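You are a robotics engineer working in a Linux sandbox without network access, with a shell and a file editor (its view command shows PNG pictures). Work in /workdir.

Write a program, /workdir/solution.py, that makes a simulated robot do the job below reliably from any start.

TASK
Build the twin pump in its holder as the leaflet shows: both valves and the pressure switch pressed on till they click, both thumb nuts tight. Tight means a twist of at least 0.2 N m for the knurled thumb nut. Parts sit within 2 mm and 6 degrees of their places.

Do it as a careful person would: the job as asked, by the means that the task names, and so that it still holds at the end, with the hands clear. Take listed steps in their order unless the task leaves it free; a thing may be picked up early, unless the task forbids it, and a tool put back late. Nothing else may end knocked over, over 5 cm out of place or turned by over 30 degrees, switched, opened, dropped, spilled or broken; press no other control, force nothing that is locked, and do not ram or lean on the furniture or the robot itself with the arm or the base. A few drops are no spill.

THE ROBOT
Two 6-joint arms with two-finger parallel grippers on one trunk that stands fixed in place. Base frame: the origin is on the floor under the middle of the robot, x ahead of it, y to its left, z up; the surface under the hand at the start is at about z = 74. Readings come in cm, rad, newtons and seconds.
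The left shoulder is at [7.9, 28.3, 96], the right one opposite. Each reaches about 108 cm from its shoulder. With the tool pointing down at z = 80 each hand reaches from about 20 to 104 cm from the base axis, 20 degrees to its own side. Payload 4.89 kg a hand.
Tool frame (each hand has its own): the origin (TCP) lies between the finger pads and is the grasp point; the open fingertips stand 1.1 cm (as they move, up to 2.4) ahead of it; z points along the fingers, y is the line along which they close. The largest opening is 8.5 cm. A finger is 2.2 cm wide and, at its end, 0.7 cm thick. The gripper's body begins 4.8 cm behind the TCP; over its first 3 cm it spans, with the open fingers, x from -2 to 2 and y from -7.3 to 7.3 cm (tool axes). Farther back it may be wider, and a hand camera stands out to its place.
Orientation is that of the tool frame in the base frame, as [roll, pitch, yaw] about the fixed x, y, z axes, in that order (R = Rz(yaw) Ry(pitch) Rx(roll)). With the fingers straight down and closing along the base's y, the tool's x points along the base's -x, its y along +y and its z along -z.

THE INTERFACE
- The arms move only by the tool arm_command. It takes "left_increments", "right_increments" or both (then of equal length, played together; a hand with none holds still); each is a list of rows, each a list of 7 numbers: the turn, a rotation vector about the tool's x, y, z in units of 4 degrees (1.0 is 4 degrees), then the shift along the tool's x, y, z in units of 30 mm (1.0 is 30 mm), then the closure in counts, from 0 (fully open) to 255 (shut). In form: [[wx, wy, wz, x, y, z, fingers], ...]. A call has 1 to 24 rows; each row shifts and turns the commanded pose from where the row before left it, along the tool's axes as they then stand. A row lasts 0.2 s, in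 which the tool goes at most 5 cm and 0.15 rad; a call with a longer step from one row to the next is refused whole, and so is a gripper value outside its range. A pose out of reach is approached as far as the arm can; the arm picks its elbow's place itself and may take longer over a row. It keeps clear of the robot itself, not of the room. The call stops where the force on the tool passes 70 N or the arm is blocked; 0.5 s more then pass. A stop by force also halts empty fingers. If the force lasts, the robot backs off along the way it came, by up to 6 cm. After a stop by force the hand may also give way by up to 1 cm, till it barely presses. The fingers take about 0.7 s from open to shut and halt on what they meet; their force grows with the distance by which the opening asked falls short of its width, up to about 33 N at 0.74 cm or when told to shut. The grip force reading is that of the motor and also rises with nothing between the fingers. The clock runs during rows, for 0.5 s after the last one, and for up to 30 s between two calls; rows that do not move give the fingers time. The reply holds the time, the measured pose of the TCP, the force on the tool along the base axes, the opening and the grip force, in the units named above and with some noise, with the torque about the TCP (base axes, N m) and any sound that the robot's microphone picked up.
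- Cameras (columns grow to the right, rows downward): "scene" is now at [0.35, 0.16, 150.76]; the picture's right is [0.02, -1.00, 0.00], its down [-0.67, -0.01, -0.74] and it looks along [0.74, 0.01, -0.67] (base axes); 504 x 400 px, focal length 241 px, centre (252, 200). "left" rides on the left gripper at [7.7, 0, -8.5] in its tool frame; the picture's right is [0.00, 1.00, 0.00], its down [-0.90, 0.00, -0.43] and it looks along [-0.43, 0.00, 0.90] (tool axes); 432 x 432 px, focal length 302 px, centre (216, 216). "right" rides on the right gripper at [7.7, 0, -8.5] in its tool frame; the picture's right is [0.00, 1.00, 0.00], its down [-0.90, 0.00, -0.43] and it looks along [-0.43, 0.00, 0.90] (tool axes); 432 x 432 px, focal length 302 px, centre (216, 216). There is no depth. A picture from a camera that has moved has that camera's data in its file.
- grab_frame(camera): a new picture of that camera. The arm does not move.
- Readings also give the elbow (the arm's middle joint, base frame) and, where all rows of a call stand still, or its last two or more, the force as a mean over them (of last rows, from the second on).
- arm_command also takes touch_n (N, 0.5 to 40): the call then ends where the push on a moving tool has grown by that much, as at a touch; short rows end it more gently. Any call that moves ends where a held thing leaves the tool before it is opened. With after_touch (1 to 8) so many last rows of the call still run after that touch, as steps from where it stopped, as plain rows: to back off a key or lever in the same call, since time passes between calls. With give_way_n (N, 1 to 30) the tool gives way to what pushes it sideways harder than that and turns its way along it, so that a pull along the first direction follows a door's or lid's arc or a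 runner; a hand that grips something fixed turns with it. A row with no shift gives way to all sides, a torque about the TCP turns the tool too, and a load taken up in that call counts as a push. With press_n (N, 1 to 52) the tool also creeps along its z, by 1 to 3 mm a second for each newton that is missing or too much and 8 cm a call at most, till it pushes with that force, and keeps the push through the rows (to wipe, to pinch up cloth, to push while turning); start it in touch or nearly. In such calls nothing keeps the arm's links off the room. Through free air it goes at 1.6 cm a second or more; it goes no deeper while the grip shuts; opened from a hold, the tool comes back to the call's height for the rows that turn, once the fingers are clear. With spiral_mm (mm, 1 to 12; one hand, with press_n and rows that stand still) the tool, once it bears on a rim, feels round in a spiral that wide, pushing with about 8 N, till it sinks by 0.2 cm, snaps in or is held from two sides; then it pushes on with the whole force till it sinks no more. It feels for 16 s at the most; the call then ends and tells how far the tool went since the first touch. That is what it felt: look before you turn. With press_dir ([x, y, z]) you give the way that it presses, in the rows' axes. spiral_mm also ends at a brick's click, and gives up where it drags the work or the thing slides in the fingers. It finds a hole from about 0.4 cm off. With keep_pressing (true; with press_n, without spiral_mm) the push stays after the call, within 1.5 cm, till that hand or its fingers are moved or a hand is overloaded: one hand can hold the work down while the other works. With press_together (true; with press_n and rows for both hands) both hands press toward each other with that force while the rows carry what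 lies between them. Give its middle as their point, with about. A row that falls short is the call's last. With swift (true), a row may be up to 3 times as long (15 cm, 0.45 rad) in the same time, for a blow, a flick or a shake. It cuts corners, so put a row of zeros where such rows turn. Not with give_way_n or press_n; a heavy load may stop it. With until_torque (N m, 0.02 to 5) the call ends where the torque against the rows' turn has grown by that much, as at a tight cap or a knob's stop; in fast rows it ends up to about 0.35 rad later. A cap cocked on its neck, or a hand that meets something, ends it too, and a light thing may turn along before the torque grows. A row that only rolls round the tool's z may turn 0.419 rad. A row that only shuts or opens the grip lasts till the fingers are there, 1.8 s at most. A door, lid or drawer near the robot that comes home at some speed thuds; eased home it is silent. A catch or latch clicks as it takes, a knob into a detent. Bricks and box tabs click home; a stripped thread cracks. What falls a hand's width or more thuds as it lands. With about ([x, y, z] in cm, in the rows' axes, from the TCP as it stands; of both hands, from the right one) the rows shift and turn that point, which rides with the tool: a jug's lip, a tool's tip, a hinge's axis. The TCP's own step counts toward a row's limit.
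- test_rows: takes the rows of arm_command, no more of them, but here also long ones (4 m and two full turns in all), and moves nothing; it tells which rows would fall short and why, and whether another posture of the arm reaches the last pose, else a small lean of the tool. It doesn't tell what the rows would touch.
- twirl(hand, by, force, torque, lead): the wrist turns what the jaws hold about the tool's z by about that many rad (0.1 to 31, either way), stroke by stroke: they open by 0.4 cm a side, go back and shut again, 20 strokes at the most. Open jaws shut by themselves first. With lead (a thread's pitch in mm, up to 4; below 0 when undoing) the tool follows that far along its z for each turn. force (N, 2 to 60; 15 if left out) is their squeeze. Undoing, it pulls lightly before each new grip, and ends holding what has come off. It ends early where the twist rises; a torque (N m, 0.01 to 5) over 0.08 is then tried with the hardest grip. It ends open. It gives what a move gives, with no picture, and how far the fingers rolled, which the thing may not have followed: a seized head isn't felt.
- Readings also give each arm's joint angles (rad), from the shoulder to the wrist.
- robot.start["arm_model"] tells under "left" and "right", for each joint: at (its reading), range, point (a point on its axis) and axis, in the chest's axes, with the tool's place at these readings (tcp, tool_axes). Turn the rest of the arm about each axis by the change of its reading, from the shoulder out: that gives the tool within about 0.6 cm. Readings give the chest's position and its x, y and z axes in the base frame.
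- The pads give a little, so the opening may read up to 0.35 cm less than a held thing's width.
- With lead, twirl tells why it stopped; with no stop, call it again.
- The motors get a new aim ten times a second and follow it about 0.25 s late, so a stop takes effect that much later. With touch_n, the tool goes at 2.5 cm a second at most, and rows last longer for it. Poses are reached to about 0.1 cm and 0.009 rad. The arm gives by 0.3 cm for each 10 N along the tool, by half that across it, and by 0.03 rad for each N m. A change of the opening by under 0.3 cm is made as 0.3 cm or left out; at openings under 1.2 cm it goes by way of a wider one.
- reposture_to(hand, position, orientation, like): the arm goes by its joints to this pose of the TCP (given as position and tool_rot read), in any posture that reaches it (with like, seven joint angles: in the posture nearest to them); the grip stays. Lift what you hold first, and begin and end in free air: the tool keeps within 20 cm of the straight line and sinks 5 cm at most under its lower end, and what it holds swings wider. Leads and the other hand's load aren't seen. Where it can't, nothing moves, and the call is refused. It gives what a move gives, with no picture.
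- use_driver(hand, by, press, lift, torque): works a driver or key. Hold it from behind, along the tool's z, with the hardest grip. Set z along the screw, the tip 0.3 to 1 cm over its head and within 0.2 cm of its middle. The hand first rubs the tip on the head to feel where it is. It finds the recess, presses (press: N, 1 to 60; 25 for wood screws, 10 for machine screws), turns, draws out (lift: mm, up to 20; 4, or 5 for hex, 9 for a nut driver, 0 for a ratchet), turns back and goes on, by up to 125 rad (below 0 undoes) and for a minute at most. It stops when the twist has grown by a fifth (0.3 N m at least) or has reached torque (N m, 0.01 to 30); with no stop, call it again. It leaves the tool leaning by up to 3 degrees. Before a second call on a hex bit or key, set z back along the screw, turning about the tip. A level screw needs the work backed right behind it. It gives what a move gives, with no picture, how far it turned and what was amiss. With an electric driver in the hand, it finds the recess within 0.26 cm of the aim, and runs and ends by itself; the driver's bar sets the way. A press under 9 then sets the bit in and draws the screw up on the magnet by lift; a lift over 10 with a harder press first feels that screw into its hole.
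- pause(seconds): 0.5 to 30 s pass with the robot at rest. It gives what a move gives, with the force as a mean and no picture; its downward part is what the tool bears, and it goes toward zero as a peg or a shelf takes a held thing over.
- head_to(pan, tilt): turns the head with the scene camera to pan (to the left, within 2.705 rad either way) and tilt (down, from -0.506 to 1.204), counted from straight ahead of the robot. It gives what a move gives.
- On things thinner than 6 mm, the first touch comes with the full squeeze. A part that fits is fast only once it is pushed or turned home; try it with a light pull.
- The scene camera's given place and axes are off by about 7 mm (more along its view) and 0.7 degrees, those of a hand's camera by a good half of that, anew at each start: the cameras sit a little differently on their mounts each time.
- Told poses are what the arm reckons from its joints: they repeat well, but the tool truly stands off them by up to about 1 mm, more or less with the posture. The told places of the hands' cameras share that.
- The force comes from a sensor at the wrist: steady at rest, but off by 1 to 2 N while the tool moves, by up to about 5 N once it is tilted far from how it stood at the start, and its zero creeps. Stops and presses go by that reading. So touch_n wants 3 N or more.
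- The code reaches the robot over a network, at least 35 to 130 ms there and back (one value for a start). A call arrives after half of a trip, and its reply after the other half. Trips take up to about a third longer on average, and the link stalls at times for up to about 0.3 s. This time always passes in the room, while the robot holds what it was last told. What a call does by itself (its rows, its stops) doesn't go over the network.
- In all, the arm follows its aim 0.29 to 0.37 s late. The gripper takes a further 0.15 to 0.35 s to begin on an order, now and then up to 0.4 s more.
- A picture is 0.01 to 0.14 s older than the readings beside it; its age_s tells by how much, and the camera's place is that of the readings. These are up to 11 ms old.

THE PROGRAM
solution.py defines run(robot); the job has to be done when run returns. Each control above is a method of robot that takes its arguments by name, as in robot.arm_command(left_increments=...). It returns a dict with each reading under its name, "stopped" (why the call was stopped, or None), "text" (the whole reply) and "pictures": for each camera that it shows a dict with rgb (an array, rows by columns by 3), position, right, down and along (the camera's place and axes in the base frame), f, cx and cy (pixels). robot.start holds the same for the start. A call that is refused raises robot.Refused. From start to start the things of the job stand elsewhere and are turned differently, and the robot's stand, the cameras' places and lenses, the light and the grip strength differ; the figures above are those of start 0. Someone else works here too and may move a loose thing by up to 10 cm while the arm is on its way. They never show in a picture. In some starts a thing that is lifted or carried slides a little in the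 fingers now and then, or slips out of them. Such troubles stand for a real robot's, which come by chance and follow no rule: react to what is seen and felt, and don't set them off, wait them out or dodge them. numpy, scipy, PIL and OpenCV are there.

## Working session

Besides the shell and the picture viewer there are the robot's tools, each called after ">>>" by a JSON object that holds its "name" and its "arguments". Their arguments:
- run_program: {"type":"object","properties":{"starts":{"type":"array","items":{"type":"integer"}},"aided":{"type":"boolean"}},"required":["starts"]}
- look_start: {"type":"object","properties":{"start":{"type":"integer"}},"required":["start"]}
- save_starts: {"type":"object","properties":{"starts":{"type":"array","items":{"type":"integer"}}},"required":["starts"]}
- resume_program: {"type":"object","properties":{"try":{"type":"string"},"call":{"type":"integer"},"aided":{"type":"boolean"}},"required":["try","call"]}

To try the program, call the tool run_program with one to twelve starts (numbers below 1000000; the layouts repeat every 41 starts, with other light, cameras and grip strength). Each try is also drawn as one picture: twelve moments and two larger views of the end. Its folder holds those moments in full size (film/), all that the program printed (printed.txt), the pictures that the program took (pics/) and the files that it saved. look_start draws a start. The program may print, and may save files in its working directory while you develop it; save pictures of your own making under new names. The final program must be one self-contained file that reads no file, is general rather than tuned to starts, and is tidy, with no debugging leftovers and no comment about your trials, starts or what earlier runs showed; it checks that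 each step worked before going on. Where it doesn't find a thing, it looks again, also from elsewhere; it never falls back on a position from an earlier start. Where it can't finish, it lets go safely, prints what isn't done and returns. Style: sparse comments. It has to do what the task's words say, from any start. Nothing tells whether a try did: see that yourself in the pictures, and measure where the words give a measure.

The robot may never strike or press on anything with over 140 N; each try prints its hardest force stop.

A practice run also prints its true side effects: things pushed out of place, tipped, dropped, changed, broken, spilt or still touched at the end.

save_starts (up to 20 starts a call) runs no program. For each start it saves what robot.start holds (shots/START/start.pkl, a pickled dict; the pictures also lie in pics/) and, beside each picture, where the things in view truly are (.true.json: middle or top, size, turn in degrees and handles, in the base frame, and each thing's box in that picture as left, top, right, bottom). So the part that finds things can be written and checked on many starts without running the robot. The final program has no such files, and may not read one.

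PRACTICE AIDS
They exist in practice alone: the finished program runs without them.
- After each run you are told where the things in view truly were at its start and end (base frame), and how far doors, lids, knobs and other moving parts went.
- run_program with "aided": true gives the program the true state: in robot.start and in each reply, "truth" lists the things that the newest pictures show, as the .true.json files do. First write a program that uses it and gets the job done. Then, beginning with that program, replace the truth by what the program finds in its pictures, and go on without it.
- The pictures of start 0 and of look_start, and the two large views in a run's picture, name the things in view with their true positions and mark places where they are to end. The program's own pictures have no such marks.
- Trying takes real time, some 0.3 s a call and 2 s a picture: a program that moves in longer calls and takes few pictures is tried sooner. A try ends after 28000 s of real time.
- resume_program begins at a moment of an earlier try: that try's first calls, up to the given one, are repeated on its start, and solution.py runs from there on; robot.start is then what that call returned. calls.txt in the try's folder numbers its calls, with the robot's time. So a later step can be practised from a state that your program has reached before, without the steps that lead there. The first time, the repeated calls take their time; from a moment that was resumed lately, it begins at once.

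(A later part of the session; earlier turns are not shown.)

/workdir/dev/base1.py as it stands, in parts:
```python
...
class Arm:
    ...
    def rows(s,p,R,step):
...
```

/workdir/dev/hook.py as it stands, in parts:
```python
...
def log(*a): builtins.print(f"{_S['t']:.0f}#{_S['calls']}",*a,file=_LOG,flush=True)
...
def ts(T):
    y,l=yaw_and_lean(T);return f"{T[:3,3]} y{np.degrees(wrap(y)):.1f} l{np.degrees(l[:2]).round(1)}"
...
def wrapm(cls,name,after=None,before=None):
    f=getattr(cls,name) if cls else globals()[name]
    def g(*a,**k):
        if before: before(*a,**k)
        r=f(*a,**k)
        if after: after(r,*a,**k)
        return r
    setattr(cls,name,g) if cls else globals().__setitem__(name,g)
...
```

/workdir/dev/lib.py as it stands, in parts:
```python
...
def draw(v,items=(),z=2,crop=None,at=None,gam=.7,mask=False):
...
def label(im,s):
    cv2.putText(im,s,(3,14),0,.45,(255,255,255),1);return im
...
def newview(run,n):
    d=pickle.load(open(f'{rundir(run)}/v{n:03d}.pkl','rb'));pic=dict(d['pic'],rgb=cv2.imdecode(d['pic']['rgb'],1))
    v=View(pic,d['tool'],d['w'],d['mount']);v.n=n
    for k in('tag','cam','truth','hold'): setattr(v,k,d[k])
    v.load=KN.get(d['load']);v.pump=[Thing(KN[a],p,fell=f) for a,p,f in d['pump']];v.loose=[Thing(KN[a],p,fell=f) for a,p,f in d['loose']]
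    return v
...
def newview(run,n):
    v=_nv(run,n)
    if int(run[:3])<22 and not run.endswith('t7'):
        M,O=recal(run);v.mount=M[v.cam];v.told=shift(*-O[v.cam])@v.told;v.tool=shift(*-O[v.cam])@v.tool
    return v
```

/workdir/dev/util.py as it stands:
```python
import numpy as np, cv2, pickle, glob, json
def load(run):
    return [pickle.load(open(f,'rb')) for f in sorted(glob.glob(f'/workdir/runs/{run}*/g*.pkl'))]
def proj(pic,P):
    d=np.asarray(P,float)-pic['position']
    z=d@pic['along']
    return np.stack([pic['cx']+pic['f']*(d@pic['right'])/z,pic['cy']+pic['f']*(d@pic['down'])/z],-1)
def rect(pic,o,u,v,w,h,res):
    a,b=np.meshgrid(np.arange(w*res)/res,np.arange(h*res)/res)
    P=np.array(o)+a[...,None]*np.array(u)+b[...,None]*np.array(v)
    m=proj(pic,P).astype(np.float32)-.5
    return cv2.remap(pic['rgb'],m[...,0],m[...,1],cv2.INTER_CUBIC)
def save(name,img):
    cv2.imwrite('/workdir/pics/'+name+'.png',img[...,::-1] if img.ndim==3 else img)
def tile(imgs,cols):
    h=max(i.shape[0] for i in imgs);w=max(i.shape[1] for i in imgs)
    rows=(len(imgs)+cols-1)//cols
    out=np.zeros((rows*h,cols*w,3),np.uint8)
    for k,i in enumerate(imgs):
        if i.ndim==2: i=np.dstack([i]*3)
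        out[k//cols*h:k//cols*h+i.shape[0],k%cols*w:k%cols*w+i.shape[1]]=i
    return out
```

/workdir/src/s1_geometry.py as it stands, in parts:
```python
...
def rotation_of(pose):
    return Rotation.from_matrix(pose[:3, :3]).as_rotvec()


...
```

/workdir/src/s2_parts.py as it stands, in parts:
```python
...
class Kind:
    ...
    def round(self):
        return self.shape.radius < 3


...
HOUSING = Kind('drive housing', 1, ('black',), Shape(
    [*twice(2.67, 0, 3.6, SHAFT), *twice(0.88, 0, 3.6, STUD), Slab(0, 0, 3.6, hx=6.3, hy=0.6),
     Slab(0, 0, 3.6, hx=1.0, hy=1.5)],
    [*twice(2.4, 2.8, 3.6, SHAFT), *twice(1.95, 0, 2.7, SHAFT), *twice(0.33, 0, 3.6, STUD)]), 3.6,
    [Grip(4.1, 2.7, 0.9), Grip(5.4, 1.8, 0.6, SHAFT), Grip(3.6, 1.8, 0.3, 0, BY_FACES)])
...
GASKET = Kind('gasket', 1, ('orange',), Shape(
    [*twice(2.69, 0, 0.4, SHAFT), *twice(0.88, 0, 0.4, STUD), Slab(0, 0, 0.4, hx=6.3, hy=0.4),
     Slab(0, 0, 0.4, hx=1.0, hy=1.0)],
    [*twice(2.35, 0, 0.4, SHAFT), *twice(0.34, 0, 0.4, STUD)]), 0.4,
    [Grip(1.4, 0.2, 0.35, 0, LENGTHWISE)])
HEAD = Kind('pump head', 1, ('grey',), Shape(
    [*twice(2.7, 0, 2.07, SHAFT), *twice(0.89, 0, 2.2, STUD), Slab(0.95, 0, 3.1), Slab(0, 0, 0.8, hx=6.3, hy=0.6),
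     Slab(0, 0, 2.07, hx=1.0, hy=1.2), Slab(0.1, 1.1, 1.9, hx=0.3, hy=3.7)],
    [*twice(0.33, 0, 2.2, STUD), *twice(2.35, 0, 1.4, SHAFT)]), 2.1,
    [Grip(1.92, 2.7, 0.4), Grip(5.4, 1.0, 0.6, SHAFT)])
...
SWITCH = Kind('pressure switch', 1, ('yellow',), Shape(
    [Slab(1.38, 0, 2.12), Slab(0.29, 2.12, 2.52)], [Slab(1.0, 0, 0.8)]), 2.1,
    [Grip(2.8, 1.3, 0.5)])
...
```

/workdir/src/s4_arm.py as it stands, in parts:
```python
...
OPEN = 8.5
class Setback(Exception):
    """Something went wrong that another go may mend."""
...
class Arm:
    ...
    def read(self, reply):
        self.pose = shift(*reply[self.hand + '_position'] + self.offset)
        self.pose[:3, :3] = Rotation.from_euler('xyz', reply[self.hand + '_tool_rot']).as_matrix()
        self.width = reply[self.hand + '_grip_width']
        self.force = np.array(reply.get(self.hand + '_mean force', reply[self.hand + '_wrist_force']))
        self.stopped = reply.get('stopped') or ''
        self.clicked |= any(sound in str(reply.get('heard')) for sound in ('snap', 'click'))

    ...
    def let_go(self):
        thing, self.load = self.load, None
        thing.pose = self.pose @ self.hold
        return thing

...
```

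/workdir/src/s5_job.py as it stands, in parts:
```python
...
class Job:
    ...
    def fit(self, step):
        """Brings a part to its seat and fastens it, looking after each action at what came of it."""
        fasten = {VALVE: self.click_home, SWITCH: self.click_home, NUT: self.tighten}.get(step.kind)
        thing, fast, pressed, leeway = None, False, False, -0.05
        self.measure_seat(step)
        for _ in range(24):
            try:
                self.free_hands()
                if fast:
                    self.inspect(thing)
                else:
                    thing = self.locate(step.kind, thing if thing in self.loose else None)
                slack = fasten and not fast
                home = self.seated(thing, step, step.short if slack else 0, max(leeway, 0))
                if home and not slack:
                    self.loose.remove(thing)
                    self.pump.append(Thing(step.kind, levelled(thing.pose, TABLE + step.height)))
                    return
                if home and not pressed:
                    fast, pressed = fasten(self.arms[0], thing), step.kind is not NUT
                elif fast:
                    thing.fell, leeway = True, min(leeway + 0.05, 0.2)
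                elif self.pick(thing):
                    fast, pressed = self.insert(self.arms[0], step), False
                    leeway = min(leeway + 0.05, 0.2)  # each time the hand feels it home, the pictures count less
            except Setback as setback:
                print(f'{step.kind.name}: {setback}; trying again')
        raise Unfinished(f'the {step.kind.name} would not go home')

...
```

```bash
cd /workdir && grep -h -B1 "SLID" runs/02[389]*/log.txt runs/030*/log.txt | sed 's/  */ /g' | cut -c1-140; grep -h -B1 "left the tool" runs/02[1389]*/log.txt runs/030*/log.txt | sed 's/  */ /g; s/(.*measured one//' | grep -v "^--" | cut -c1-110
```

```text
290#154 held 69 [-0.14 0. 7.31] up[0. 0.] y-0.0 w 5.2
296#157 hover 70 SLID [-0.14 0. 7.55] up[ 0. -0.] y-0.0 world [76.19 -4.82 79.7 ] y89.9 t0.0 TRUE [76.1, -4.8] 79.6 y90 t1
--
570#299 held 118 [0.09 0. 2.52] up[0. 0.] y15.0 w 3.55
575#302 hover 119 SLID [ 0.09 -0. 2.75] up[0. 0.] y15.0 world [76.05 -2.16 84.38] y-14.9 t0.1 TRUE [76.0, -2.2] 84.3 y145 t0
--
486#281 held 121 [0.09 0. 2.6 ] up[0. 0.] y15.0 w 1.87
491#284 hover 122 SLID [ 0.09 -0. 2.83] up[-0. 0.] y15.0 world [76.17 2.76 84.18] y-15.6 t0.1 TRUE [76.1, 2.8] 84.2 y-68 t2
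--
785#385 SPIRAL 8 [69.63 -8.07 87.14] [ 0.05 -0.07 -0.06] [-0.8 3.4 0.8]
786#387 hover 139 SLID [0.05 0. 2.84] up[0. 0.] y-0.0 world [69.61 -8.02 84.29] y89.8 t0.2 TRUE [69.6, -7.8] 83.2 y-30 t17
168#85 held 39 [-0.13 0.06 7.32] up[ 0.1 -0.2] y-0.1 w 5.2
172#87 ! left stopped in row 7  [90.12 27.56 84.16] y-9.9 l[-0. -0.1] 4.24 [0. 0.1 0.3]
518#259 held 99 [0. 0.01 2.47] up[-0.3 0. ] y30.3 w 3.6
523#261 ! left stopped in row 11  [62.68 0.42 86.84] y-86.3 l[ 0. -0.4] 2.6 [-0.5 -0.4 0.5]
605#325 held 123 [-0.05 -0.04 3.08] up[ 0.3 -0.2] y-45.0 w 1.33
609#327 ! left stopped in row 11  [59.75 -0.16 82.94] y-82.8 l[-0.7 0.2] 0.35 [-0.1 0.2 -0.2]
817#421 hover 159 world [62.98 -7.7 86.44] y-59.7 t0.1 TRUE [62.9, -7.7] 86.4 y-142 t0
822#423 ! left stopped in row 6  [69.5 -7.78 87.48] y-89.7 l[0.1 0.1] 0.25 [0. 0.3 1. ]
904#467 held 177 [ 0.11 -0. 2.72] up[0. 0.] y-45.0 w 4.47
909#469 ! left stopped in row 10  [65.56 3.54 92.62] y-77.5 l[0.2 0.1] 3.52 [-0.1 0.5 0.2]
222#107 held 45 [-0.06 0. 7.4 ] up[0. 0.] y-0.0 w 5.2
227#109 ! left stopped in row 7  [82.78 7.24 84.28] y-92.9 l[ 0.1 -0.2] 4.24 [0. 1.1 1. ]
446#211 held 83 [0.03 0. 2.49] up[0. 0.] y30.0 w 2.52
449#213 ! left stopped in row 5  [61.36 4.81 85.98] y-76.9 l[ 0.2 -0.1] 1.6 [-0.5 0. 0.5]
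354#182 held 72 [0.13 0. 2.43] up[0. 0.] y15.0 w 2.56
358#184 ! left stopped in row 8  thud [63.48 -0.44 88.58] y-85.4 l[ 0.1 -0. ] 1.55 [ 0.5 0.3 -0.6]
702#356 held 132 [0.07 0. 3.04] up[0. 0.] y-15.0 w 1.33
706#358 ! right stopped in row 8  [76.32 2.09 84.62] y140.0 l[-0.2 -0.1] 0.43 [-0.3 0.1 0.4]
1171#594 held 209 [-0. 0. 2.85] up[0. 0.] y-30.0 w 2.41
1175#596 ! right stopped in row 7  [67.5 6.44 92.42] y87.6 l[-0.1 -0. ] 1.33 [-0.2 -0.2 -0.4]
399#203 held 81 [ 0.14 -0. 2.46] up[0. 0.] y30.0 w 2.39
403#205 ! left stopped in row 8  [54.38 10.76 78.56] y-66.8 l[0.2 0.1] 1.52 [0.6 0. 0.5]
1071#550 held 200 [-0.05 0. 4.72] up[0. 0.] y0.0 w 1.94
1074#552 ! right stopped in row 6  [58.46 -5.68 87.45] y93.5 l[ 0.2 -0.1] 0.91 [0.3 0.5 0.2]
1429#639 held 231 [-0.01 0. 2.88] up[0. 0.] y-30.0 w 2.51
1434#641 ! left stopped in row 15  thud [77.42 -7.05 89.82] y-83.8 l[-0. -0.] 1.56 [0.1 0.6 0.7]
478#237 held 87 [-0. 0. 2.47] up[0. 0.] y30.0 w 2.4
482#239 ! left stopped in row 7  [64.37 19.44 79.16] y-61.4 l[-0. 0.5] 1.32 [ 0. -0.5 0.7]
367#180 held 73 [-0.06 0. 2.58] up[0. 0.] y-45.0 w 2.41
371#182 ! left stopped in row 8  [84.1 20.39 78.71] y-64.7 l[0.2 0.2] 1.55 [ 0.2 0.3 -0.5]
744#364 held 137 [0.04 0. 3.13] up[0. 0.] y-45.0 w 1.33
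749#366 ! left stopped in row 14  thud [75.91 11.78 88.8 ] y-76.4 l[0.2 0.3] 0.32 [ 0.4 0.4 -0.5]
863#426 held 160 [ 0.12 -0. 2.75] up[0. 0.] y-45.0 w 4.46
867#428 ! left stopped in row 8  [60.64 6.84 86.28] y-81.4 l[-0. -0.2] 3.53 [ 0.4 0.2 -0.3]
575#291 held 109 [-0. 0. 4.04] up[0. 0.] y0.0 w 4.08
579#293 ! right stopped in row 8  [ 55.57 -11.47 83.74] y82.9 l[-0.2 0.3] 3.12 [-0.5 0.5 -0.4]
440#212 hover 81 world [76.06 -2.19 84.62] y-14.8 t0.4 TRUE [76.0, -2.2] 84.6 y-78 t0
442#213 ! left stopped in row 5  thud [69.5 -2.11 87.06] y-89.8 l[ 0.2 -0.4] 1.52 [0.7 0.3 0.2]
```

```bash
cd /workdir/dev && cat > x_drop.py <<'E'

_R=np.random.default_rng();_D=dict(n=0,fuse=None)
wrapm(Job,'fit',before=lambda s,st:_D.update(n={GASKET:2,HEAD:1,HOUSING:1,SWITCH:1}.get(st.kind,int(_R.random()<.5))))
wrapm(Arm,'take',lambda r,a,t,g:_D.update(fuse=int(_R.integers(1,17)) if _D['n'] else None))
_play=Arm.play
def _dropping(s,poses,**o):
    if s.load and _D['fuse'] is not None and not o and len(poses)>6:
        k=_D['fuse']
        if k<len(poses)-3:
            _D['fuse']=None;_D['n']-=1;rows=[]
            for i,p in enumerate(poses[:k+4]):
                st,s.aim=inv(s.aim)@p,p;w=s.opening if i<k else s.width+.8
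                rows.append([*map(float,np.degrees(rotation_of(st))/4),*map(float,st[:3,3]/3),float(round(255*(1-w/OPEN)))])
            s.read(s.robot.arm_command(**{s.hand+'_increments':rows}));s.aim=s.pose;log(' DROP',ts(s.pose))
            s.let_go().fell=True;raise Setback('DROPPED')
        _D['fuse']-=len(poses)-3
    return _play(s,poses,**o)
Arm.play=_dropping
E
./mk dev/x_drop.py
cat > dr <<'E'
#!/bin/bash
# per run: steps with their duration and setbacks
for d in /workdir/runs/$1_*; do echo -n "## ${d##*_}: "; awk '{t=$1+0} / == |END/{if(k&&(s||t-t0>330))printf "%s@%d+%d[%s] ",k,t0,t-t0,s; k=$(NF-1);t0=t;s=""} /DROPPED/{s=s"D"} /slipped out/{s=s"S"} /missed it/{s=s"m"} /met something/{s=s"b"} /not where/{s=s"w"} /no room/{s=s"r"} /is caught/{s=s"c"} /not go in/{s=s"i"} /has turned/{s=s"t"} /on its way/{s=s"X"} /passed its limit/{s=s"F"} / set down/{s=s"."} /None/&&/seen/{s=s"?"} /NOT SEATED/{s=s"n"} /Stopped|Traceback/{s=s" FAIL"} END{print ""}' $d/log.txt; done
E
chmod +x dr
```

```text
(no output)
```

>>> {"name": "run_program", "arguments": {"starts": [0,2,6,8,9,14,16,24,30,33,36,39], "aided": true}}

```text
start 0: the program ran to its end; ended at 2459 s after 963 calls; force stops 0; side effects: none; picture: runs/033_start0/film.png
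truly, at the start (base frame, cm): twin motor unit middle [93.2, 33.9, 80.9], turned -173.0 degrees; brass drive hub middle [73.5, 25.4, 74.8], turned -81.0 degrees; hub bearing middle [74.3, 10.2, 74.4], turned 100.0 degrees; wobble plate middle [59.3, 20.2, 74.8], turned 126.0 degrees; twin pump diaphragm middle [74.2, 39.3, 74.6], turned -157.0 degrees; valve plate middle [90.1, 7.4, 74.7], turned -162.0 degrees; brass drive hub middle [68.0, 18.5, 74.8], turned -138.0 degrees; hub bearing middle [68.8, 28.0, 74.4], turned -109.0 degrees; wobble plate middle [52.3, 23.3, 74.8], turned -160.0 degrees; twin pump diaphragm middle [90.4, 21.5, 74.6], turned -5.0 degrees; valve plate middle [52.9, -0.9, 74.7], turned -179.0 degrees; drive housing middle [58.8, -25.3, 75.8], turned -66.0 degrees; head gasket middle [90.4, -21.9, 75.9], turned -90.0 degrees; twin pump head middle [74.6, -24.3, 75.6], turned -95.0 degrees; umbrella valve middle [95.5, -9.4, 74.8], turned -90.0 degrees; knurled thumb nut middle [51.9, 6.3, 74.7], turned -133.0 degrees
truly, at the end (base frame, cm): twin motor unit middle [69.5, 0.0, 81.7], turned 91.0 degrees; valve plate middle [69.6, -2.9, 84.9], turned 172.0 degrees; twin pump diaphragm middle [69.5, 2.8, 84.4], turned -42.0 degrees; valve plate middle [69.5, 2.8, 84.9], turned 164.0 degrees; drive housing middle [69.5, 0.0, 82.9], turned -89.0 degrees; head gasket middle [69.5, 0.0, 84.9], turned 91.0 degrees; twin pump head middle [69.5, -0.1, 86.6], turned -89.0 degrees; umbrella valve middle [69.6, -2.9, 86.0], turned -61.0 degrees; knurled thumb nut middle [69.6, -6.8, 88.0], turned -151.0 degrees; umbrella valve middle [69.5, 2.8, 86.0], turned -151.0 degrees; knurled thumb nut middle [69.4, 6.8, 88.0], turned 39.0 degrees; pressure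 switch middle [69.5, -0.1, 88.6], turned 28.0 degrees
The pump is built.

start 2: the program ran to its end; ended at 2244 s after 1067 calls; force stops 0; side effects: none; picture: runs/033_start2/film.png
truly, at the start (base frame, cm): twin motor unit middle [88.3, 31.6, 80.9], turned 89.0 degrees; brass drive hub middle [75.5, -4.3, 74.8], turned -121.0 degrees; hub bearing middle [61.0, 22.0, 74.4], turned -164.0 degrees; wobble plate middle [82.5, -0.2, 74.8], turned -12.0 degrees; twin pump diaphragm middle [74.4, 15.6, 74.6], turned 85.0 degrees; valve plate middle [80.1, 25.8, 74.7], turned -28.0 degrees; brass drive hub middle [58.8, 6.6, 74.8], turned -95.0 degrees; hub bearing middle [63.6, 27.2, 74.4], turned -33.0 degrees; wobble plate middle [72.8, 36.3, 74.8], turned 119.0 degrees; twin pump diaphragm middle [82.0, -16.6, 74.6], turned -22.0 degrees; valve plate middle [80.9, 6.6, 74.7], turned 17.0 degrees; drive housing middle [70.7, -25.2, 75.8], turned -70.0 degrees; head gasket middle [87.6, -31.8, 75.9], turned -83.0 degrees; twin pump head middle [54.6, -29.2, 75.6], turned -61.0 degrees; umbrella valve middle [56.9, -3.8, 74.8], turned -40.0 degrees; knurled thumb nut middle [55.2, 16.9, 74.7], turned -155.0 degrees
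truly, at the end (base frame, cm): twin motor unit middle [69.5, -5.1, 81.7], turned 90.0 degrees; valve plate middle [69.6, -7.9, 84.9], turned -67.0 degrees; valve plate middle [69.6, -2.2, 84.9], turned -25.0 degrees; drive housing middle [69.6, -5.0, 82.9], turned 90.0 degrees; head gasket middle [69.6, -5.0, 84.9], turned -90.0 degrees; twin pump head middle [64.3, -9.1, 76.4], turned -87.0 degrees; pressure switch middle [54.1, 2.1, 75.3], turned 165.0 degrees
Stopped: no pump head was found. Not done: pump head, thumb nut, thumb nut, pressure switc

start 6: the program ran to its end; ended at 2524 s after 1139 calls; force stops 0; side effects: none; picture: runs/033_start6/film.png
truly, at the start (base frame, cm): twin motor unit middle [64.3, 29.2, 80.9], turned -70.0 degrees; brass drive hub middle [62.0, -11.3, 74.8], turned -68.0 degrees; hub bearing middle [61.1, 17.7, 74.4], turned -176.0 degrees; wobble plate middle [55.4, -4.4, 74.8], turned 38.0 degrees; twin pump diaphragm middle [81.2, 23.4, 74.6], turned -77.0 degrees; valve plate middle [88.6, 9.7, 74.7], turned -179.0 degrees; hub bearing middle [58.7, -16.6, 74.4], turned -1.0 degrees; wobble plate middle [63.2, 12.7, 74.8], turned 170.0 degrees; twin pump diaphragm middle [57.1, 4.7, 74.6], turned -97.0 degrees; valve plate middle [79.5, 1.7, 74.7], turned 85.0 degrees; drive housing middle [51.3, -16.8, 75.8], turned 87.0 degrees; head gasket middle [93.8, -34.7, 75.9], turned -96.0 degrees; twin pump head middle [77.3, -33.7, 75.6], turned -88.0 degrees; umbrella valve middle [73.7, -0.8, 74.8], turned -89.0 degrees; knurled thumb nut middle [74.4, -7.2, 74.7], turned 170.0 degrees; umbrella valve middle [54.9, -31.3, 74.8], turned -178.0 degrees
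truly, at the end (base frame, cm): twin motor unit middle [69.5, -10.0, 81.7], turned -91.0 degrees; drive housing middle [69.5, -10.0, 82.9], turned 89.0 degrees; head gasket middle [69.5, -10.0, 84.9], turned -91.0 degrees; twin pump head middle [69.5, -10.0, 86.6], turned -90.0 degrees; knurled thumb nut middle [69.4, -16.8, 88.0], turned -179.0 degrees; knurled thumb nut middle [69.6, -3.2, 88.0], turned 51.0 degrees; pressure switch middle [69.5, -10.0, 88.6], turned -140.0 degrees
The pump is built.

start 8: the program ran to its end; ended at 2505 s after 1000 calls; force stops 0; side effects: none; picture: runs/033_start8/film.png
truly, at the start (base frame, cm): twin motor unit middle [92.7, 27.5, 80.9], turned 93.0 degrees; brass drive hub middle [75.9, 13.5, 74.8], turned 31.0 degrees; hub bearing middle [85.8, 18.8, 74.4], turned 97.0 degrees; wobble plate middle [64.0, 17.8, 74.8], turned 149.0 degrees; twin pump diaphragm middle [84.4, 6.5, 74.6], turned -116.0 degrees; valve plate middle [60.6, 8.6, 74.7], turned 158.0 degrees; brass drive hub middle [62.3, 23.9, 74.8], turned -14.0 degrees; hub bearing middle [70.1, 32.5, 74.4], turned -41.0 degrees; wobble plate middle [78.0, 41.1, 74.8], turned -9.0 degrees; twin pump diaphragm middle [49.6, 22.8, 74.6], turned 112.0 degrees; valve plate middle [78.1, -9.9, 74.7], turned 178.0 degrees; drive housing middle [59.1, -12.6, 75.8], turned 40.0 degrees; head gasket middle [92.9, -23.6, 75.9], turned -83.0 degrees; twin pump head middle [73.0, -23.6, 75.6], turned -94.0 degrees; umbrella valve middle [77.9, 2.5, 74.8], turned -161.0 degrees; knurled thumb nut middle [76.7, 24.2, 74.7], turned 69.0 degrees
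truly, at the end (base frame, cm): twin motor unit middle [69.5, 0.0, 81.7], turned -90.0 degrees; drive housing middle [69.5, 0.1, 82.9], turned 90.0 degrees; head gasket middle [69.5, 0.1, 84.9], turned 90.0 degrees; twin pump head middle [69.5, 0.0, 86.6], turned -90.0 degrees; knurled thumb nut middle [69.5, -6.8, 88.0], turned 42.0 degrees; knurled thumb nut middle [69.5, 6.8, 88.0], turned -87.0 degrees; pressure switch middle [69.5, 0.0, 88.6], turned -150.0 degrees
The pump is built.

start 9: the program ran to its end; ended at 2157 s after 892 calls; force stops 0; side effects: none; picture: runs/033_start9/film.png
truly, at the start (base frame, cm): twin motor unit middle [76.6, 7.8, 80.9], turned -65.0 degrees; brass drive hub middle [67.1, 15.0, 74.8], turned 70.0 degrees; hub bearing middle [80.2, 22.7, 74.4], turned -33.0 degrees; wobble plate middle [53.3, 14.1, 74.8], turned 158.0 degrees; twin pump diaphragm middle [81.6, -7.1, 74.6], turned 8.0 degrees; valve plate middle [63.2, -19.2, 74.7], turned 97.0 degrees; brass drive hub middle [75.2, -11.0, 74.8], turned 173.0 degrees; hub bearing middle [61.7, 0.6, 74.4], turned 125.0 degrees; wobble plate middle [60.7, 26.1, 74.8], turned -142.0 degrees; twin pump diaphragm middle [93.5, -8.4, 74.6], turned -150.0 degrees; valve plate middle [80.5, -20.5, 74.7], turned 133.0 degrees; drive housing middle [66.5, -40.3, 75.8], turned -84.0 degrees; head gasket middle [90.0, -36.8, 75.9], turned -97.0 degrees; twin pump head middle [75.9, -34.9, 75.6], turned -88.0 degrees; umbrella valve middle [80.3, -50.8, 74.8], turned 168.0 degrees; knurled thumb nut middle [90.8, -21.3, 74.7], turned 106.0 degrees
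truly, at the end (base frame, cm): twin motor unit middle [69.4, -15.0, 81.7], turned -90.0 degrees; valve plate middle [69.5, -12.2, 84.9], turned 175.0 degrees; wobble plate middle [69.5, -17.9, 83.0], turned -99.0 degrees; valve plate middle [69.4, -17.9, 84.9], turned 173.0 degrees; drive housing middle [69.5, -15.0, 82.9], turned 90.0 degrees; head gasket middle [69.4, -15.0, 84.9], turned -91.0 degrees; knurled thumb nut middle [90.8, -21.3, 74.7], turned 106.0 degrees; knurled thumb nut middle [50.0, -20.3, 74.7], turned -88.0 degrees; pressure switch middle [60.5, -5.0, 75.3], turned -51.0 degrees
Stopped: the pump head would not go home. Not done: pump head, thumb nut, thumb nut, press

start 14: the program ran to its end; ended at 2500 s after 967 calls; force stops 0; side effects: none; picture: runs/033_start14/film.png
truly, at the start (base frame, cm): twin motor unit middle [87.7, 29.2, 80.9], turned -94.0 degrees; brass drive hub middle [75.4, 30.9, 74.8], turned 111.0 degrees; hub bearing middle [69.7, 5.6, 74.4], turned -115.0 degrees; wobble plate middle [62.6, 6.7, 74.8], turned -158.0 degrees; twin pump diaphragm middle [63.0, 15.6, 74.6], turned 72.0 degrees; valve plate middle [93.5, 6.3, 74.7], turned 136.0 degrees; brass drive hub middle [80.4, -0.6, 74.8], turned -123.0 degrees; hub bearing middle [89.7, 13.5, 74.4], turned 46.0 degrees; wobble plate middle [83.3, 12.9, 74.8], turned 38.0 degrees; twin pump diaphragm middle [53.1, 33.4, 74.6], turned -58.0 degrees; valve plate middle [90.6, -5.0, 74.7], turned -79.0 degrees; drive housing middle [56.5, -19.6, 75.8], turned 72.0 degrees; head gasket middle [91.2, -30.5, 75.9], turned -93.0 degrees; twin pump head middle [72.2, -31.9, 75.6], turned -98.0 degrees; umbrella valve middle [78.9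, -8.5, 74.8], turned -74.0 degrees; knurled thumb nut middle [77.4, 6.7, 74.7], turned -112.0 degrees
truly, at the end (base frame, cm): twin motor unit middle [69.5, -5.0, 81.7], turned -90.0 degrees; drive housing middle [69.5, -5.0, 82.9], turned 90.0 degrees; head gasket middle [69.5, -5.0, 84.9], turned -90.0 degrees; twin pump head middle [69.5, -5.0, 86.6], turned -90.0 degrees; knurled thumb nut middle [69.5, 1.8, 88.0], turned -123.0 degrees; knurled thumb nut middle [69.5, -11.8, 88.0], turned -2.0 degrees; pressure switch middle [69.5, -5.0, 88.6], turned 117.0 degrees
The pump is built.

start 16: the program ran to its end; ended at 2668 s after 1073 calls; force stops 0; side effects: none; picture: runs/033_start16/film.png
truly, at the start (base frame, cm): twin motor unit middle [86.4, 8.3, 80.9], turned -145.0 degrees; brass drive hub middle [72.9, 22.1, 74.8], turned -16.0 degrees; hub bearing middle [54.3, 6.5, 74.4], turned 120.0 degrees; wobble plate middle [69.3, 10.5, 74.8], turned -84.0 degrees; twin pump diaphragm middle [88.6, 23.9, 74.6], turned -153.0 degrees; valve plate middle [67.3, 18.2, 74.7], turned 77.0 degrees; brass drive hub middle [82.0, 18.8, 74.8], turned 93.0 degrees; hub bearing middle [69.9, 29.6, 74.4], turned 1.0 degrees; wobble plate middle [50.1, 33.0, 74.8], turned 17.0 degrees; twin pump diaphragm middle [59.8, 19.1, 74.6], turned -148.0 degrees; valve plate middle [58.7, -0.3, 74.7], turned -154.0 degrees; drive housing middle [64.0, -21.3, 75.8], turned -112.0 degrees; head gasket middle [90.7, -32.3, 75.9], turned -86.0 degrees; twin pump head middle [76.6, -30.3, 75.6], turned -92.0 degrees; umbrella valve middle [82.8, -6.9, 74.8], turned 61.0 degrees; knurled thumb nut middle [84.0, -12.6, 74.7], turned 5.0 degrees
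truly, at the end (base frame, cm): twin motor unit middle [69.5, -5.0, 81.7], turned -90.0 degrees; drive housing middle [69.4, -5.0, 82.9], turned -90.0 degrees; twin pump head middle [69.4, -4.9, 86.6], turned -90.0 degrees; pressure switch middle [69.4, -4.9, 88.6], turned 48.0 degrees
The pump is built.

start 24: the program ran to its end; ended at 2187 s after 986 calls; force stops 0; side effects: none; picture: runs/033_start24/film.png
truly, at the start (base frame, cm): twin motor unit middle [94.0, 20.7, 80.9], turned -90.0 degrees; brass drive hub middle [77.4, 37.8, 74.8], turned -109.0 degrees; hub bearing middle [54.9, 18.5, 74.4], turned 65.0 degrees; wobble plate middle [89.9, -3.4, 74.8], turned -90.0 degrees; twin pump diaphragm middle [61.9, 6.9, 74.6], turned 99.0 degrees; valve plate middle [77.4, -16.0, 74.7], turned -26.0 degrees; brass drive hub middle [88.2, 15.4, 74.8], turned -8.0 degrees; hub bearing middle [64.2, 21.1, 74.4], turned 94.0 degrees; wobble plate middle [79.6, 6.6, 74.8], turned 173.0 degrees; twin pump diaphragm middle [70.0, 27.8, 74.6], turned -27.0 degrees; valve plate middle [75.2, 14.3, 74.7], turned -53.0 degrees; drive housing middle [68.1, -33.5, 75.8], turned 116.0 degrees; head gasket middle [94.5, -33.2, 75.9], turned -93.0 degrees; twin pump head middle [80.4, -29.0, 75.6], turned -93.0 degrees; umbrella valve middle [64.7, -10.5, 74.8], turned 178.0 degrees; knurled thumb nut middle [86.8, -12.5, 74.7], turned 175.0 degrees
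truly, at the end (base frame, cm): twin motor unit middle [74.5, -5.0, 81.7], turned -90.0 degrees; valve plate middle [74.6, -2.2, 84.9], turned 106.0 degrees; valve plate middle [74.7, -7.8, 84.9], turned -89.0 degrees; drive housing middle [74.6, -5.0, 82.9], turned 90.0 degrees; twin pump head middle [80.4, -29.0, 75.6], turned -93.0 degrees
Stopped: no gasket was found. Not done: gasket, pump head, thumb nut, thumb nut, pressure

start 30: the program ran to its end; ended at 2397 s after 988 calls; force stops 0; side effects: none; picture: runs/033_start30/film.png
truly, at the start (base frame, cm): twin motor unit middle [86.1, 19.7, 80.9], turned -48.0 degrees; brass drive hub middle [81.5, 9.4, 74.8], turned 163.0 degrees; hub bearing middle [80.0, 30.5, 74.4], turned 155.0 degrees; wobble plate middle [64.6, 8.0, 74.8], turned -170.0 degrees; twin pump diaphragm middle [43.8, 7.5, 74.6], turned -173.0 degrees; valve plate middle [56.8, -5.0, 74.7], turned -22.0 degrees; brass drive hub middle [88.0, -4.4, 74.8], turned 2.0 degrees; hub bearing middle [72.2, 5.4, 74.4], turned -5.0 degrees; wobble plate middle [62.2, 35.3, 74.8], turned -39.0 degrees; twin pump diaphragm middle [58.4, 20.8, 74.6], turned 60.0 degrees; valve plate middle [75.4, -13.0, 74.7], turned -119.0 degrees; drive housing middle [48.3, -25.8, 75.8], turned 49.0 degrees; head gasket middle [90.2, -26.2, 75.9], turned -93.0 degrees; twin pump head middle [67.2, -32.6, 75.6], turned -83.0 degrees; umbrella valve middle [102.4, -24.3, 74.8], turned 110.0 degrees; knurled thumb nut middle [64.9, 15.1, 74.7], turned 133.0 degrees
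truly, at the end (base frame, cm): twin motor unit middle [69.5, -5.0, 81.7], turned -90.0 degrees; drive housing middle [69.4, -5.0, 82.9], turned 90.0 degrees; head gasket middle [69.4, -5.0, 84.9], turned -90.0 degrees; twin pump head middle [69.4, -5.0, 86.6], turned -90.0 degrees; knurled thumb nut middle [69.4, 1.8, 88.0], turned 52.0 degrees; knurled thumb nut middle [69.5, -11.8, 88.0], turned 156.0 degrees; pressure switch middle [69.4, -5.0, 88.6], turned 106.0 degrees
The pump is built.

start 33: the program ran to its end; ended at 1443 s after 603 calls; force stops 0; side effects: none; picture: runs/033_start33/film.png
truly, at the start (base frame, cm): twin motor unit middle [90.8, 31.3, 80.9], turned -160.0 degrees; brass drive hub middle [49.1, -4.6, 74.8], turned -1.0 degrees; hub bearing middle [78.3, 19.2, 74.4], turned -129.0 degrees; wobble plate middle [64.2, -17.2, 74.8], turned 10.0 degrees; twin pump diaphragm middle [67.0, 8.9, 74.6], turned 149.0 degrees; valve plate middle [87.6, 20.1, 74.7], turned -168.0 degrees; brass drive hub middle [58.2, 4.2, 74.8], turned 145.0 degrees; hub bearing middle [82.9, 8.7, 74.4], turned 78.0 degrees; wobble plate middle [62.7, 23.1, 74.8], turned 24.0 degrees; twin pump diaphragm middle [61.2, 32.7, 74.6], turned 79.0 degrees; valve plate middle [61.3, -6.4, 74.7], turned 80.0 degrees; drive housing middle [51.7, -16.2, 75.8], turned 173.0 degrees; head gasket middle [90.3, -26.4, 75.9], turned -90.0 degrees; twin pump head middle [68.2, -29.2, 75.6], turned -91.0 degrees; umbrella valve middle [77.7, 0.5, 74.8], turned 87.0 degrees; knurled thumb nut middle [87.3, -12.0, 74.7], turned 148.0 degrees
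truly, at the end (base frame, cm): twin motor unit middle [69.6, -5.0, 81.7], turned 90.0 degrees; wobble plate middle [69.6, -2.3, 83.0], turned 75.0 degrees; twin pump diaphragm middle [67.0, 8.9, 74.6], turned 149.0 degrees; valve plate middle [87.6, 20.1, 74.7], turned -168.0 degrees; wobble plate middle [69.7, -7.9, 83.0], turned -56.0 degrees; twin pump diaphragm middle [61.2, 32.7, 74.6], turned 79.0 degrees; valve plate middle [61.3, -6.4, 74.7], turned 80.0 degrees; drive housing middle [62.9, -5.2, 77.2], turned -93.0 degrees; head gasket middle [90.3, -26.4, 75.9], turned -90.0 degrees; twin pump head middle [68.2, -29.2, 75.6], turned -91.0 degrees; umbrella valve middle [77.7, 0.5, 74.8], turned 87.0 degrees; umbrella valve middle [83.5, -7.3, 74.8], turned 123.0 degrees
Stopped: the drive housing would not go home. Not done: drive housing, diaphragm, diaphrag

start 36: the program ran to its end; ended at 1145 s after 528 calls; force stops 0; side effects: none; picture: runs/033_start36/film.png
truly, at the start (base frame, cm): twin motor unit middle [89.2, 26.9, 80.9], turned -92.0 degrees; brass drive hub middle [74.8, 29.2, 74.8], turned 84.0 degrees; hub bearing middle [64.9, 14.3, 74.4], turned -102.0 degrees; wobble plate middle [73.8, 40.0, 74.8], turned 14.0 degrees; twin pump diaphragm middle [43.6, 22.2, 74.6], turned 176.0 degrees; valve plate middle [87.5, 12.2, 74.7], turned 7.0 degrees; brass drive hub middle [77.6, 34.4, 74.8], turned 121.0 degrees; hub bearing middle [80.5, 43.3, 74.4], turned -35.0 degrees; wobble plate middle [66.5, 24.9, 74.8], turned 127.0 degrees; twin pump diaphragm middle [59.2, -2.9, 74.6], turned 138.0 degrees; valve plate middle [76.9, 2.5, 74.7], turned -154.0 degrees; drive housing middle [56.6, -13.9, 75.8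], turned -160.0 degrees; head gasket middle [90.5, -18.5, 75.9], turned -90.0 degrees; twin pump head middle [68.3, -31.8, 75.6], turned -176.0 degrees; umbrella valve middle [67.8, -7.7, 74.8], turned 99.0 degrees; knurled thumb nut middle [75.6, 13.8, 74.7], turned 87.0 degrees
truly, at the end (base frame, cm): twin motor unit middle [69.6, 5.0, 81.7], turned -90.0 degrees; hub bearing middle [67.4, 7.6, 81.5], turned -137.0 degrees; wobble plate middle [73.8, 40.0, 74.8], turned 14.0 degrees; twin pump diaphragm middle [43.6, 22.2, 74.6], turned 176.0 degrees; valve plate middle [87.5, 12.2, 74.7], turned 7.0 degrees; wobble plate middle [66.5, 24.9, 74.8], turned 127.0 degrees; twin pump diaphragm middle [59.2, -2.9, 74.6], turned 138.0 degrees; valve plate middle [80.1, 6.1, 74.7], turned -141.0 degrees; drive housing middle [56.6, -13.9, 75.8], turned -160.0 degrees; head gasket middle [90.5, -18.5, 75.9], turned -90.0 degrees; twin pump head middle [68.3, -31.8, 75.6], turned -176.0 degrees; umbrella valve middle [88.2, -4.8, 74.8], turned 93.0 degrees; pressure switch middle [56.2, 10.9, 75.3], turned 106.0 degrees
Stopped: the bearing would not go home. Not done: bearing, bearing, wobble plate, wobble p

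start 39: the program ran to its end; ended at 1254 s after 568 calls; force stops 0; side effects: none; picture: runs/033_start39/film.png
truly, at the start (base frame, cm): twin motor unit middle [89.8, 15.4, 80.9], turned -89.0 degrees; brass drive hub middle [78.1, 1.8, 74.8], turned -70.0 degrees; hub bearing middle [93.0, -4.7, 74.4], turned -52.0 degrees; wobble plate middle [75.8, 26.9, 74.8], turned -98.0 degrees; twin pump diaphragm middle [70.8, 18.3, 74.6], turned 132.0 degrees; valve plate middle [54.0, -5.0, 74.7], turned -108.0 degrees; brass drive hub middle [85.0, 3.2, 74.8], turned -105.0 degrees; hub bearing middle [69.5, 28.0, 74.4], turned 24.0 degrees; wobble plate middle [102.4, 17.1, 74.8], turned 54.0 degrees; twin pump diaphragm middle [62.8, -4.6, 74.6], turned -13.0 degrees; valve plate middle [58.7, -18.1, 74.7], turned 126.0 degrees; drive housing middle [84.9, -16.5, 75.8], turned -62.0 degrees; head gasket middle [95.8, -39.3, 75.9], turned -91.0 degrees; twin pump head middle [71.5, -39.3, 75.6], turned 106.0 degrees; umbrella valve middle [71.1, -26.9, 74.8], turned 104.0 degrees; knurled thumb nut middle [97.5, -10.0, 74.7], turned 68.0 degrees
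truly, at the end (base frame, cm): twin motor unit middle [74.5, -15.0, 81.7], turned -90.0 degrees; wobble plate middle [74.5, -12.1, 83.0], turned -146.0 degrees; twin pump diaphragm middle [70.8, 18.3, 74.6], turned 132.0 degrees; valve plate middle [54.0, -5.0, 74.7], turned -108.0 degrees; brass drive hub middle [74.5, -17.8, 82.1], turned -77.0 degrees; hub bearing middle [74.5, -17.8, 82.5], turned -16.0 degrees; wobble plate middle [74.5, -17.7, 83.0], turned 21.0 degrees; twin pump diaphragm middle [62.8, -4.6, 74.6], turned -13.0 degrees; valve plate middle [58.7, -18.1, 74.7], turned 126.0 degrees; drive housing middle [80.9, -15.0, 75.8], turned -91.0 degrees; head gasket middle [95.8, -39.3, 75.9], turned -91.0 degrees; twin pump head middle [71.5, -39.3, 75.6], turned 106.0 degrees; umbrella valve middle [94.9, -26.6, 74.8], turned -167.0 degrees; knurled thumb nut middle [79.7, -28.0, 74.7], turned 2.0 degrees; pressure switch middle [66.1, -22.7, 75.3], turned -158.0 degrees
Stopped: the drive housing would not go home. Not done: drive housing, diaphragm, diaphrag
```

```bash
cd /workdir && dev/dr 033
```

```text
## start0: hub@259+92[Dn] bearing@405+113[D?] plate@518+115[D?] housing@681+164[D.] plate@954+82[D] valve@1082+328[D?.....] valve@1410+154[.D?] gasket@1564+184[DD?] head@1748+145[D.] switch@2348+111[D] 
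## start14: hub@305+126[D?] bearing@431+84[D] plate@563+84[D] housing@698+116[D] diaphragm@871+112[D?] plate@983+91[.] plate@1074+91[.] gasket@1287+233[D?D.] head@1520+222[DnSnSn.] nut@1742+363[D..] switch@2338+162[D.] 
## start16: unit@219+137[D.] hub@356+120[D?] bearing@532+80[D] bearing@612+153[D?.] plate@765+77[D] plate@842+106[D?] housing@948+95[D] plate@1190+186[D.S?] valve@1376+135[D.] gasket@1559+156[DD] head@1715+173[D.S] nut@1888+401[S?..] switch@2517+151[D?] 
## start2: hub@383+197[D?.r.] bearing@580+115[D?] bearing@695+84[D] plate@825+105[D?] housing@930+183[D?.] plate@1234+115[D.] valve@1443+176[D??.] gasket@1619+200[D.D] head@1819+425[D?????? FAIL] 
## start24: unit@191+231[D?..] hub@471+184[D?S?] bearing@655+85[D] plate@840+94[.] housing@934+148[D.] diaphragm@1131+170[D?.] valve@1469+157[.D?] gasket@1626+561[D?????????? FAIL] 
## start30: unit@196+136[.i] bearing@434+159[w?D?] plate@694+110[D?] housing@804+99[D] diaphragm@903+102[D] diaphragm@1005+106[D?] plate@1111+130[D.] valve@1283+85[.] valve@1368+84[.] gasket@1452+181[D.D] head@1633+88[D] nut@1721+263[D] switch@2209+188[D?.] 
## start33: unit@136+156[D.] hub@292+110[D?] hub@402+121[SD] bearing@523+90[D] plate@715+112[D?] housing@827+615[Dnrnrnrnrnrnrnrnrnrnrnrnrnrnrnrnrnrnrnrnrnrnrnr FAIL] 
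## start36: unit@248+85[D] hub@383+124[D?] bearing@507+638[Dnmnwnwnwnwnmnmnwnwnw????mwwwmmwwmmwwm FAIL] 
## start39: hub@196+134[D.r] bearing@388+84[.] bearing@472+136[D?] plate@608+148[?D?] plate@756+183[.Sn] housing@939+315[Drrrrrrrrrrrrrrrrrrrrrrr FAIL] 
## start6: unit@322+83[D] plate@646+72[D] housing@718+104[D] valve@1001+237[D????] gasket@1288+538[D?D???n.] head@1826+85[D] nut@2125+297[D?] switch@2422+102[D] 
## start8: unit@135+160[D.] hub@295+77[S] housing@620+148[D?] diaphragm@825+235[Dnmnmnmnm?.] valve@1155+203[n...] gasket@1408+300[D?D.S?] head@1708+138[DS] nut@2083+301[D?] switch@2384+120[.] 
## start9: hub@249+102[D] bearing@478+133[D?] plate@666+105[D] housing@771+190[D.S] diaphragm@961+117[D.] diaphragm@1078+83[.] plate@1161+156[D?.] gasket@1467+206[DD?S] head@1673+484[Dnrnrnrnrnrnrnrnrnrnrnrnrnrnrnrnrnrnrnrnrnrnrnr FAIL] 
```

```bash
cd /workdir && cp -r src bak/src033
f(){ echo "## $1"; awk -v t=$2 '$1+0>=t' runs/033_start$1/log.txt | grep -v "PRINT.*DROPPED" | head -$3 | tail -n +$4 | sed 's/  */ /g; s/; trying again//' | cut -c1-150; }; f 33 827 11 6; f 39 939 10 6; f 9 1673 11 6; f 2 1819 20 6; f 24 1626 16 6; f 36 507 24 6; f 8 825 16 7
```

```text
## 33
852#395 grasp drive housing right c1.0 [ 51.79 -16.16 78.02] y-6.9 l[0. 0.] open5.7 square
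861#400 held 149 [-0. 0. 4.08] up[0. 0.] y-0.0 w 4.09
868#402 ! right thud [63.12 -5.07 94.56] y90.1 l[0. 0.] 4.93 [ 0.62 -0.1 -0.16]
868#402 DROP [63.12 -5.07 94.56] y90.1 l[0. 0.]
884#409 seen [150, 151, 152] drive housing fell [62.89 -5.19 75.42] y-92.6 t0.0 s0.66 TRUE [62.9, -5.2] 75.4 y-93 t0
884#409 NOT SEATED [-0.2 6.75 -5.73] y177.3 t0.0
## 39
963#462 grasp drive housing right c1.4 [ 82.05 -37.97 78.02] y80.3 l[0. 0.] open5.7 square
983#468 held 160 [0. 0. 4.1] up[0. 0.] y0.0 w 4.08
988#471 hover 161 world [ 80.9 -14.98 90.28] y90.0 t0.6 TRUE [80.9, -14.9] 90.3 y-90 t0
990#472 ! right thud [ 74.34 -14.95 94.24] y90.0 l[-0.6 0.3] 4.84 [-0.6 0.5 0.1]
990#472 DROP [ 74.34 -14.95 94.24] y90.0 l[-0.6 0.3]
## 9
1689#764 grasp pump head right c1.3 [ 75.95 -34.92 78.72] y91.9 l[0. 0.] open3.5 square
1698#769 held 271 [ 0.01 -0. 4.7 ] up[0. 0.] y0.0 w 1.92
1704#772 hover 272 world [ 76.06 -15.06 90.36] y90.1 t0.3 TRUE [76.0, -15.0] 90.3 y-90 t0
1706#773 ! right thud [ 69.48 -15.14 94.96] y90.1 l[-0.4 -0.1] 2.72 [0.9 0.4 0.1]
1706#773 DROP [ 69.48 -15.14 94.96] y90.1 l[-0.4 -0.1]
1719#779 seen [273, 274, 275] pump head fell [ 73.99 -13.35 76.39] y87.0 t49.2 s0.64 TRUE [75.1, -13.3] 73.0 y-93 t50
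## 2
1840#863 grasp pump head right c1.0 [ 54.48 -29.14 78.72] y118.8 l[0. 0.] open3.5 square
1849#868 held 317 [0.11 0. 4.78] up[0. 0.] y0.0 w 1.92
1855#870 ! right thud [63.09 -4.84 95.32] y90.0 l[-0.3 0. ] 2.8 [-0.7 -1.1 0.7]
1855#870 DROP [63.09 -4.84 95.32] y90.0 l[-0.3 0. ]
1871#877 seen [318, 319, 320] pump head fell None TRUE [64.3, -9.1] 72.2 y-87 t140
1894#883 found 321 323 
1915#890 seen [324, 325, 326] pump head fell None TRUE [64.3, -9.1] 72.2 y-87 t140
1939#897 seen [327, 328, 329] pump head fell None TRUE [64.3, -9.1] 72.2 y-87 t140
1957#903 seen [330, 331, 332] pump head fell None TRUE [64.3, -9.1] 72.2 y-87 t140
2038#953 found 333 356 
2114#1002 found 357 380 
2136#1010 seen [381, 382, 383] pump head fell None TRUE [64.3, -9.1] 72.2 y-87 t140
2220#1060 found 384 407 
2230#1066 seen [408, 409, 410] pump head fell None TRUE [64.3, -9.1] 72.2 y-87 t140
2230#1066 PRINT Stopped: no pump head was found. Not done: pump head, thumb nut, thumb nut, pressure switch
## 24
1642#751 grasp gasket right c1.7 [ 94.52 -33.17 78.01] y-2.9 l[0. 0.] open3.0 square
1652#756 held 266 [0. 0. 2.26] up[0. 0.] y0.0 w 1.41
1658#758 ! right thud [81.65 -4.95 92.56] y0.1 l[ 0. -0.2] 2.25 [-0.5 -0.2 0.2]
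1658#758 DROP [81.65 -4.95 92.56] y0.1 l[ 0. -0.2]
1680#766 seen [267, 268, 269] gasket fell None TRUE [84.7, -9.7] 74.0 y-101 t17
1704#773 found 270 272 
1719#779 seen [273, 274, 275] gasket fell None TRUE [84.7, -9.7] 74.0 y-101 t17
1741#785 seen [276, 277, 278] gasket fell None TRUE [84.7, -9.7] 74.0 y-101 t17
1764#791 seen [279, 280, 281] gasket fell None TRUE [84.7, -9.7] 74.0 y-101 t17
1844#842 found 282 305 
1873#851 seen [306, 307, 308] gasket fell None TRUE [84.7, -9.7] 74.0 y-101 t17
## 36
523#243 grasp bearing left c1.0 [62.02 16.05 76.53] y-55.5 l[0. 0.] open4.2 square
532#248 held 96 [0.12 0. 2.53] up[0. 0.] y-0.0 w 2.56
537#251 hover 97 world [63.12 7.72 84.65] y90.3 t0.4 TRUE [63.1, 7.7] 84.6 y-141 t0
539#252 DROP [69.55 7.63 85.98] y-89.7 l[ 0.2 -0.1]
556#259 seen [98, 99, 100] bearing fell [65.77 7.66 81.08] y89.0 t88.5 s0.48 TRUE [67.2, 7.7] 81.1 y-150 t0
556#259 NOT SEATED [-0.19 3.82 -1.07] y-0.9 t88.5
556#259 grasp bearing right c15.0 [65.86 7.54 82.97] y-179.3 l[ -3.5 -10.5] open4.2 CROOKED
582#268 PRINT bearing: the fingers missed it
589#272 seen [102, 103] bearing [65.62 7.63 80.69] y87.4 t87.1 s0.59 TRUE [67.4, 7.6] 81.1 y-137 t0
589#272 NOT SEATED [-0.21 3.97 -1.46] y-2.4 t87.1
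589#272 grasp bearing right c20.9 [65.66 7.51 82.57] y0.5 l[3.9 9.1] open4.2 CROOKED
598#275 PRINT bearing: it is not where it was
605#279 seen [105, 106] bearing [65.61 8.44 80.62] y86.5 t86.4 s0.58 TRUE [67.4, 7.6] 81.1 y-137 t0
605#279 NOT SEATED [ 0.6 3.99 -1.53] y-3.3 t86.4
605#279 grasp bearing right c21.9 [64.55 8.32 82.54] y179.3 l[-3.7 21.6] open4.2 CROOKED
618#282 PRINT bearing: it is not where it was
626#286 seen [108, 109] bearing [65.66 7.53 79.58] y87.1 t87.0 s0.68 TRUE [67.4, 7.6] 81.1 y-137 t0
626#286 NOT SEATED [-0.32 3.93 -2.57] y-2.8 t87.0
626#286 grasp bearing right c26.1 [64.26 7.54 81.17] y0.3 l[ -0.5 -33. ] open4.2 CROOKED
## 8
850#397 held 147 [0.01 0. 3.07] up[0. 0.] y-45.0 w 1.36
856#400 hover 148 world [63.07 -2.78 86.45] y-44.9 t0.4 TRUE [63.1, -2.8] 86.4 y76 t0
858#401 ! left thud [69.62 -2.78 93.41] y-89.9 l[-0.2 0.3] 2.13 [-0.1 0.1 -0.3]
858#401 DROP [69.62 -2.78 93.41] y-89.9 l[-0.2 0.3]
874#408 seen [149, 150, 151] diaphragm fell [69.73 -2.79 84.36] y-57.2 t0.0 s0.45 TRUE [69.5, 2.8] 83.8 y-138 t0
874#408 NOT SEATED [ 0.02 -0.21 0.56] y-147.2 t0.0
874#408 grasp diaphragm left c1.4 [69.73 -2.79 87.34] y-72.2 l[0. 0.] open3.0 square
888#414 PRINT diaphragm: the fingers missed it
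894#418 seen [153, 154] diaphragm [69.3 -2.81 84.54] y-50.3 t0.0 s0.45 TRUE [69.5, 2.8] 83.8 y-138 t0
894#418 NOT SEATED [-0.02 0.21 0.71] y-140.2 t0.0
```

```bash
cd /workdir/dev && python3 - <<'E'
from lib import *
ims=[]
for r,ns in [(33,[150,151]),(39,[162,163]),(9,[273,274]),(2,[318,319]),(24,[267,268]),(36,[98,99,100]),(8,[149,150])]:
    for n in ns: ims.append(label(cv2.resize(draw(newview(f'033_start{r}',n),z=1),(340,340),interpolation=cv2.INTER_AREA),f'{r} {n}'))
save('t',tile(ims,5))
E
```

```text
(no output)
```

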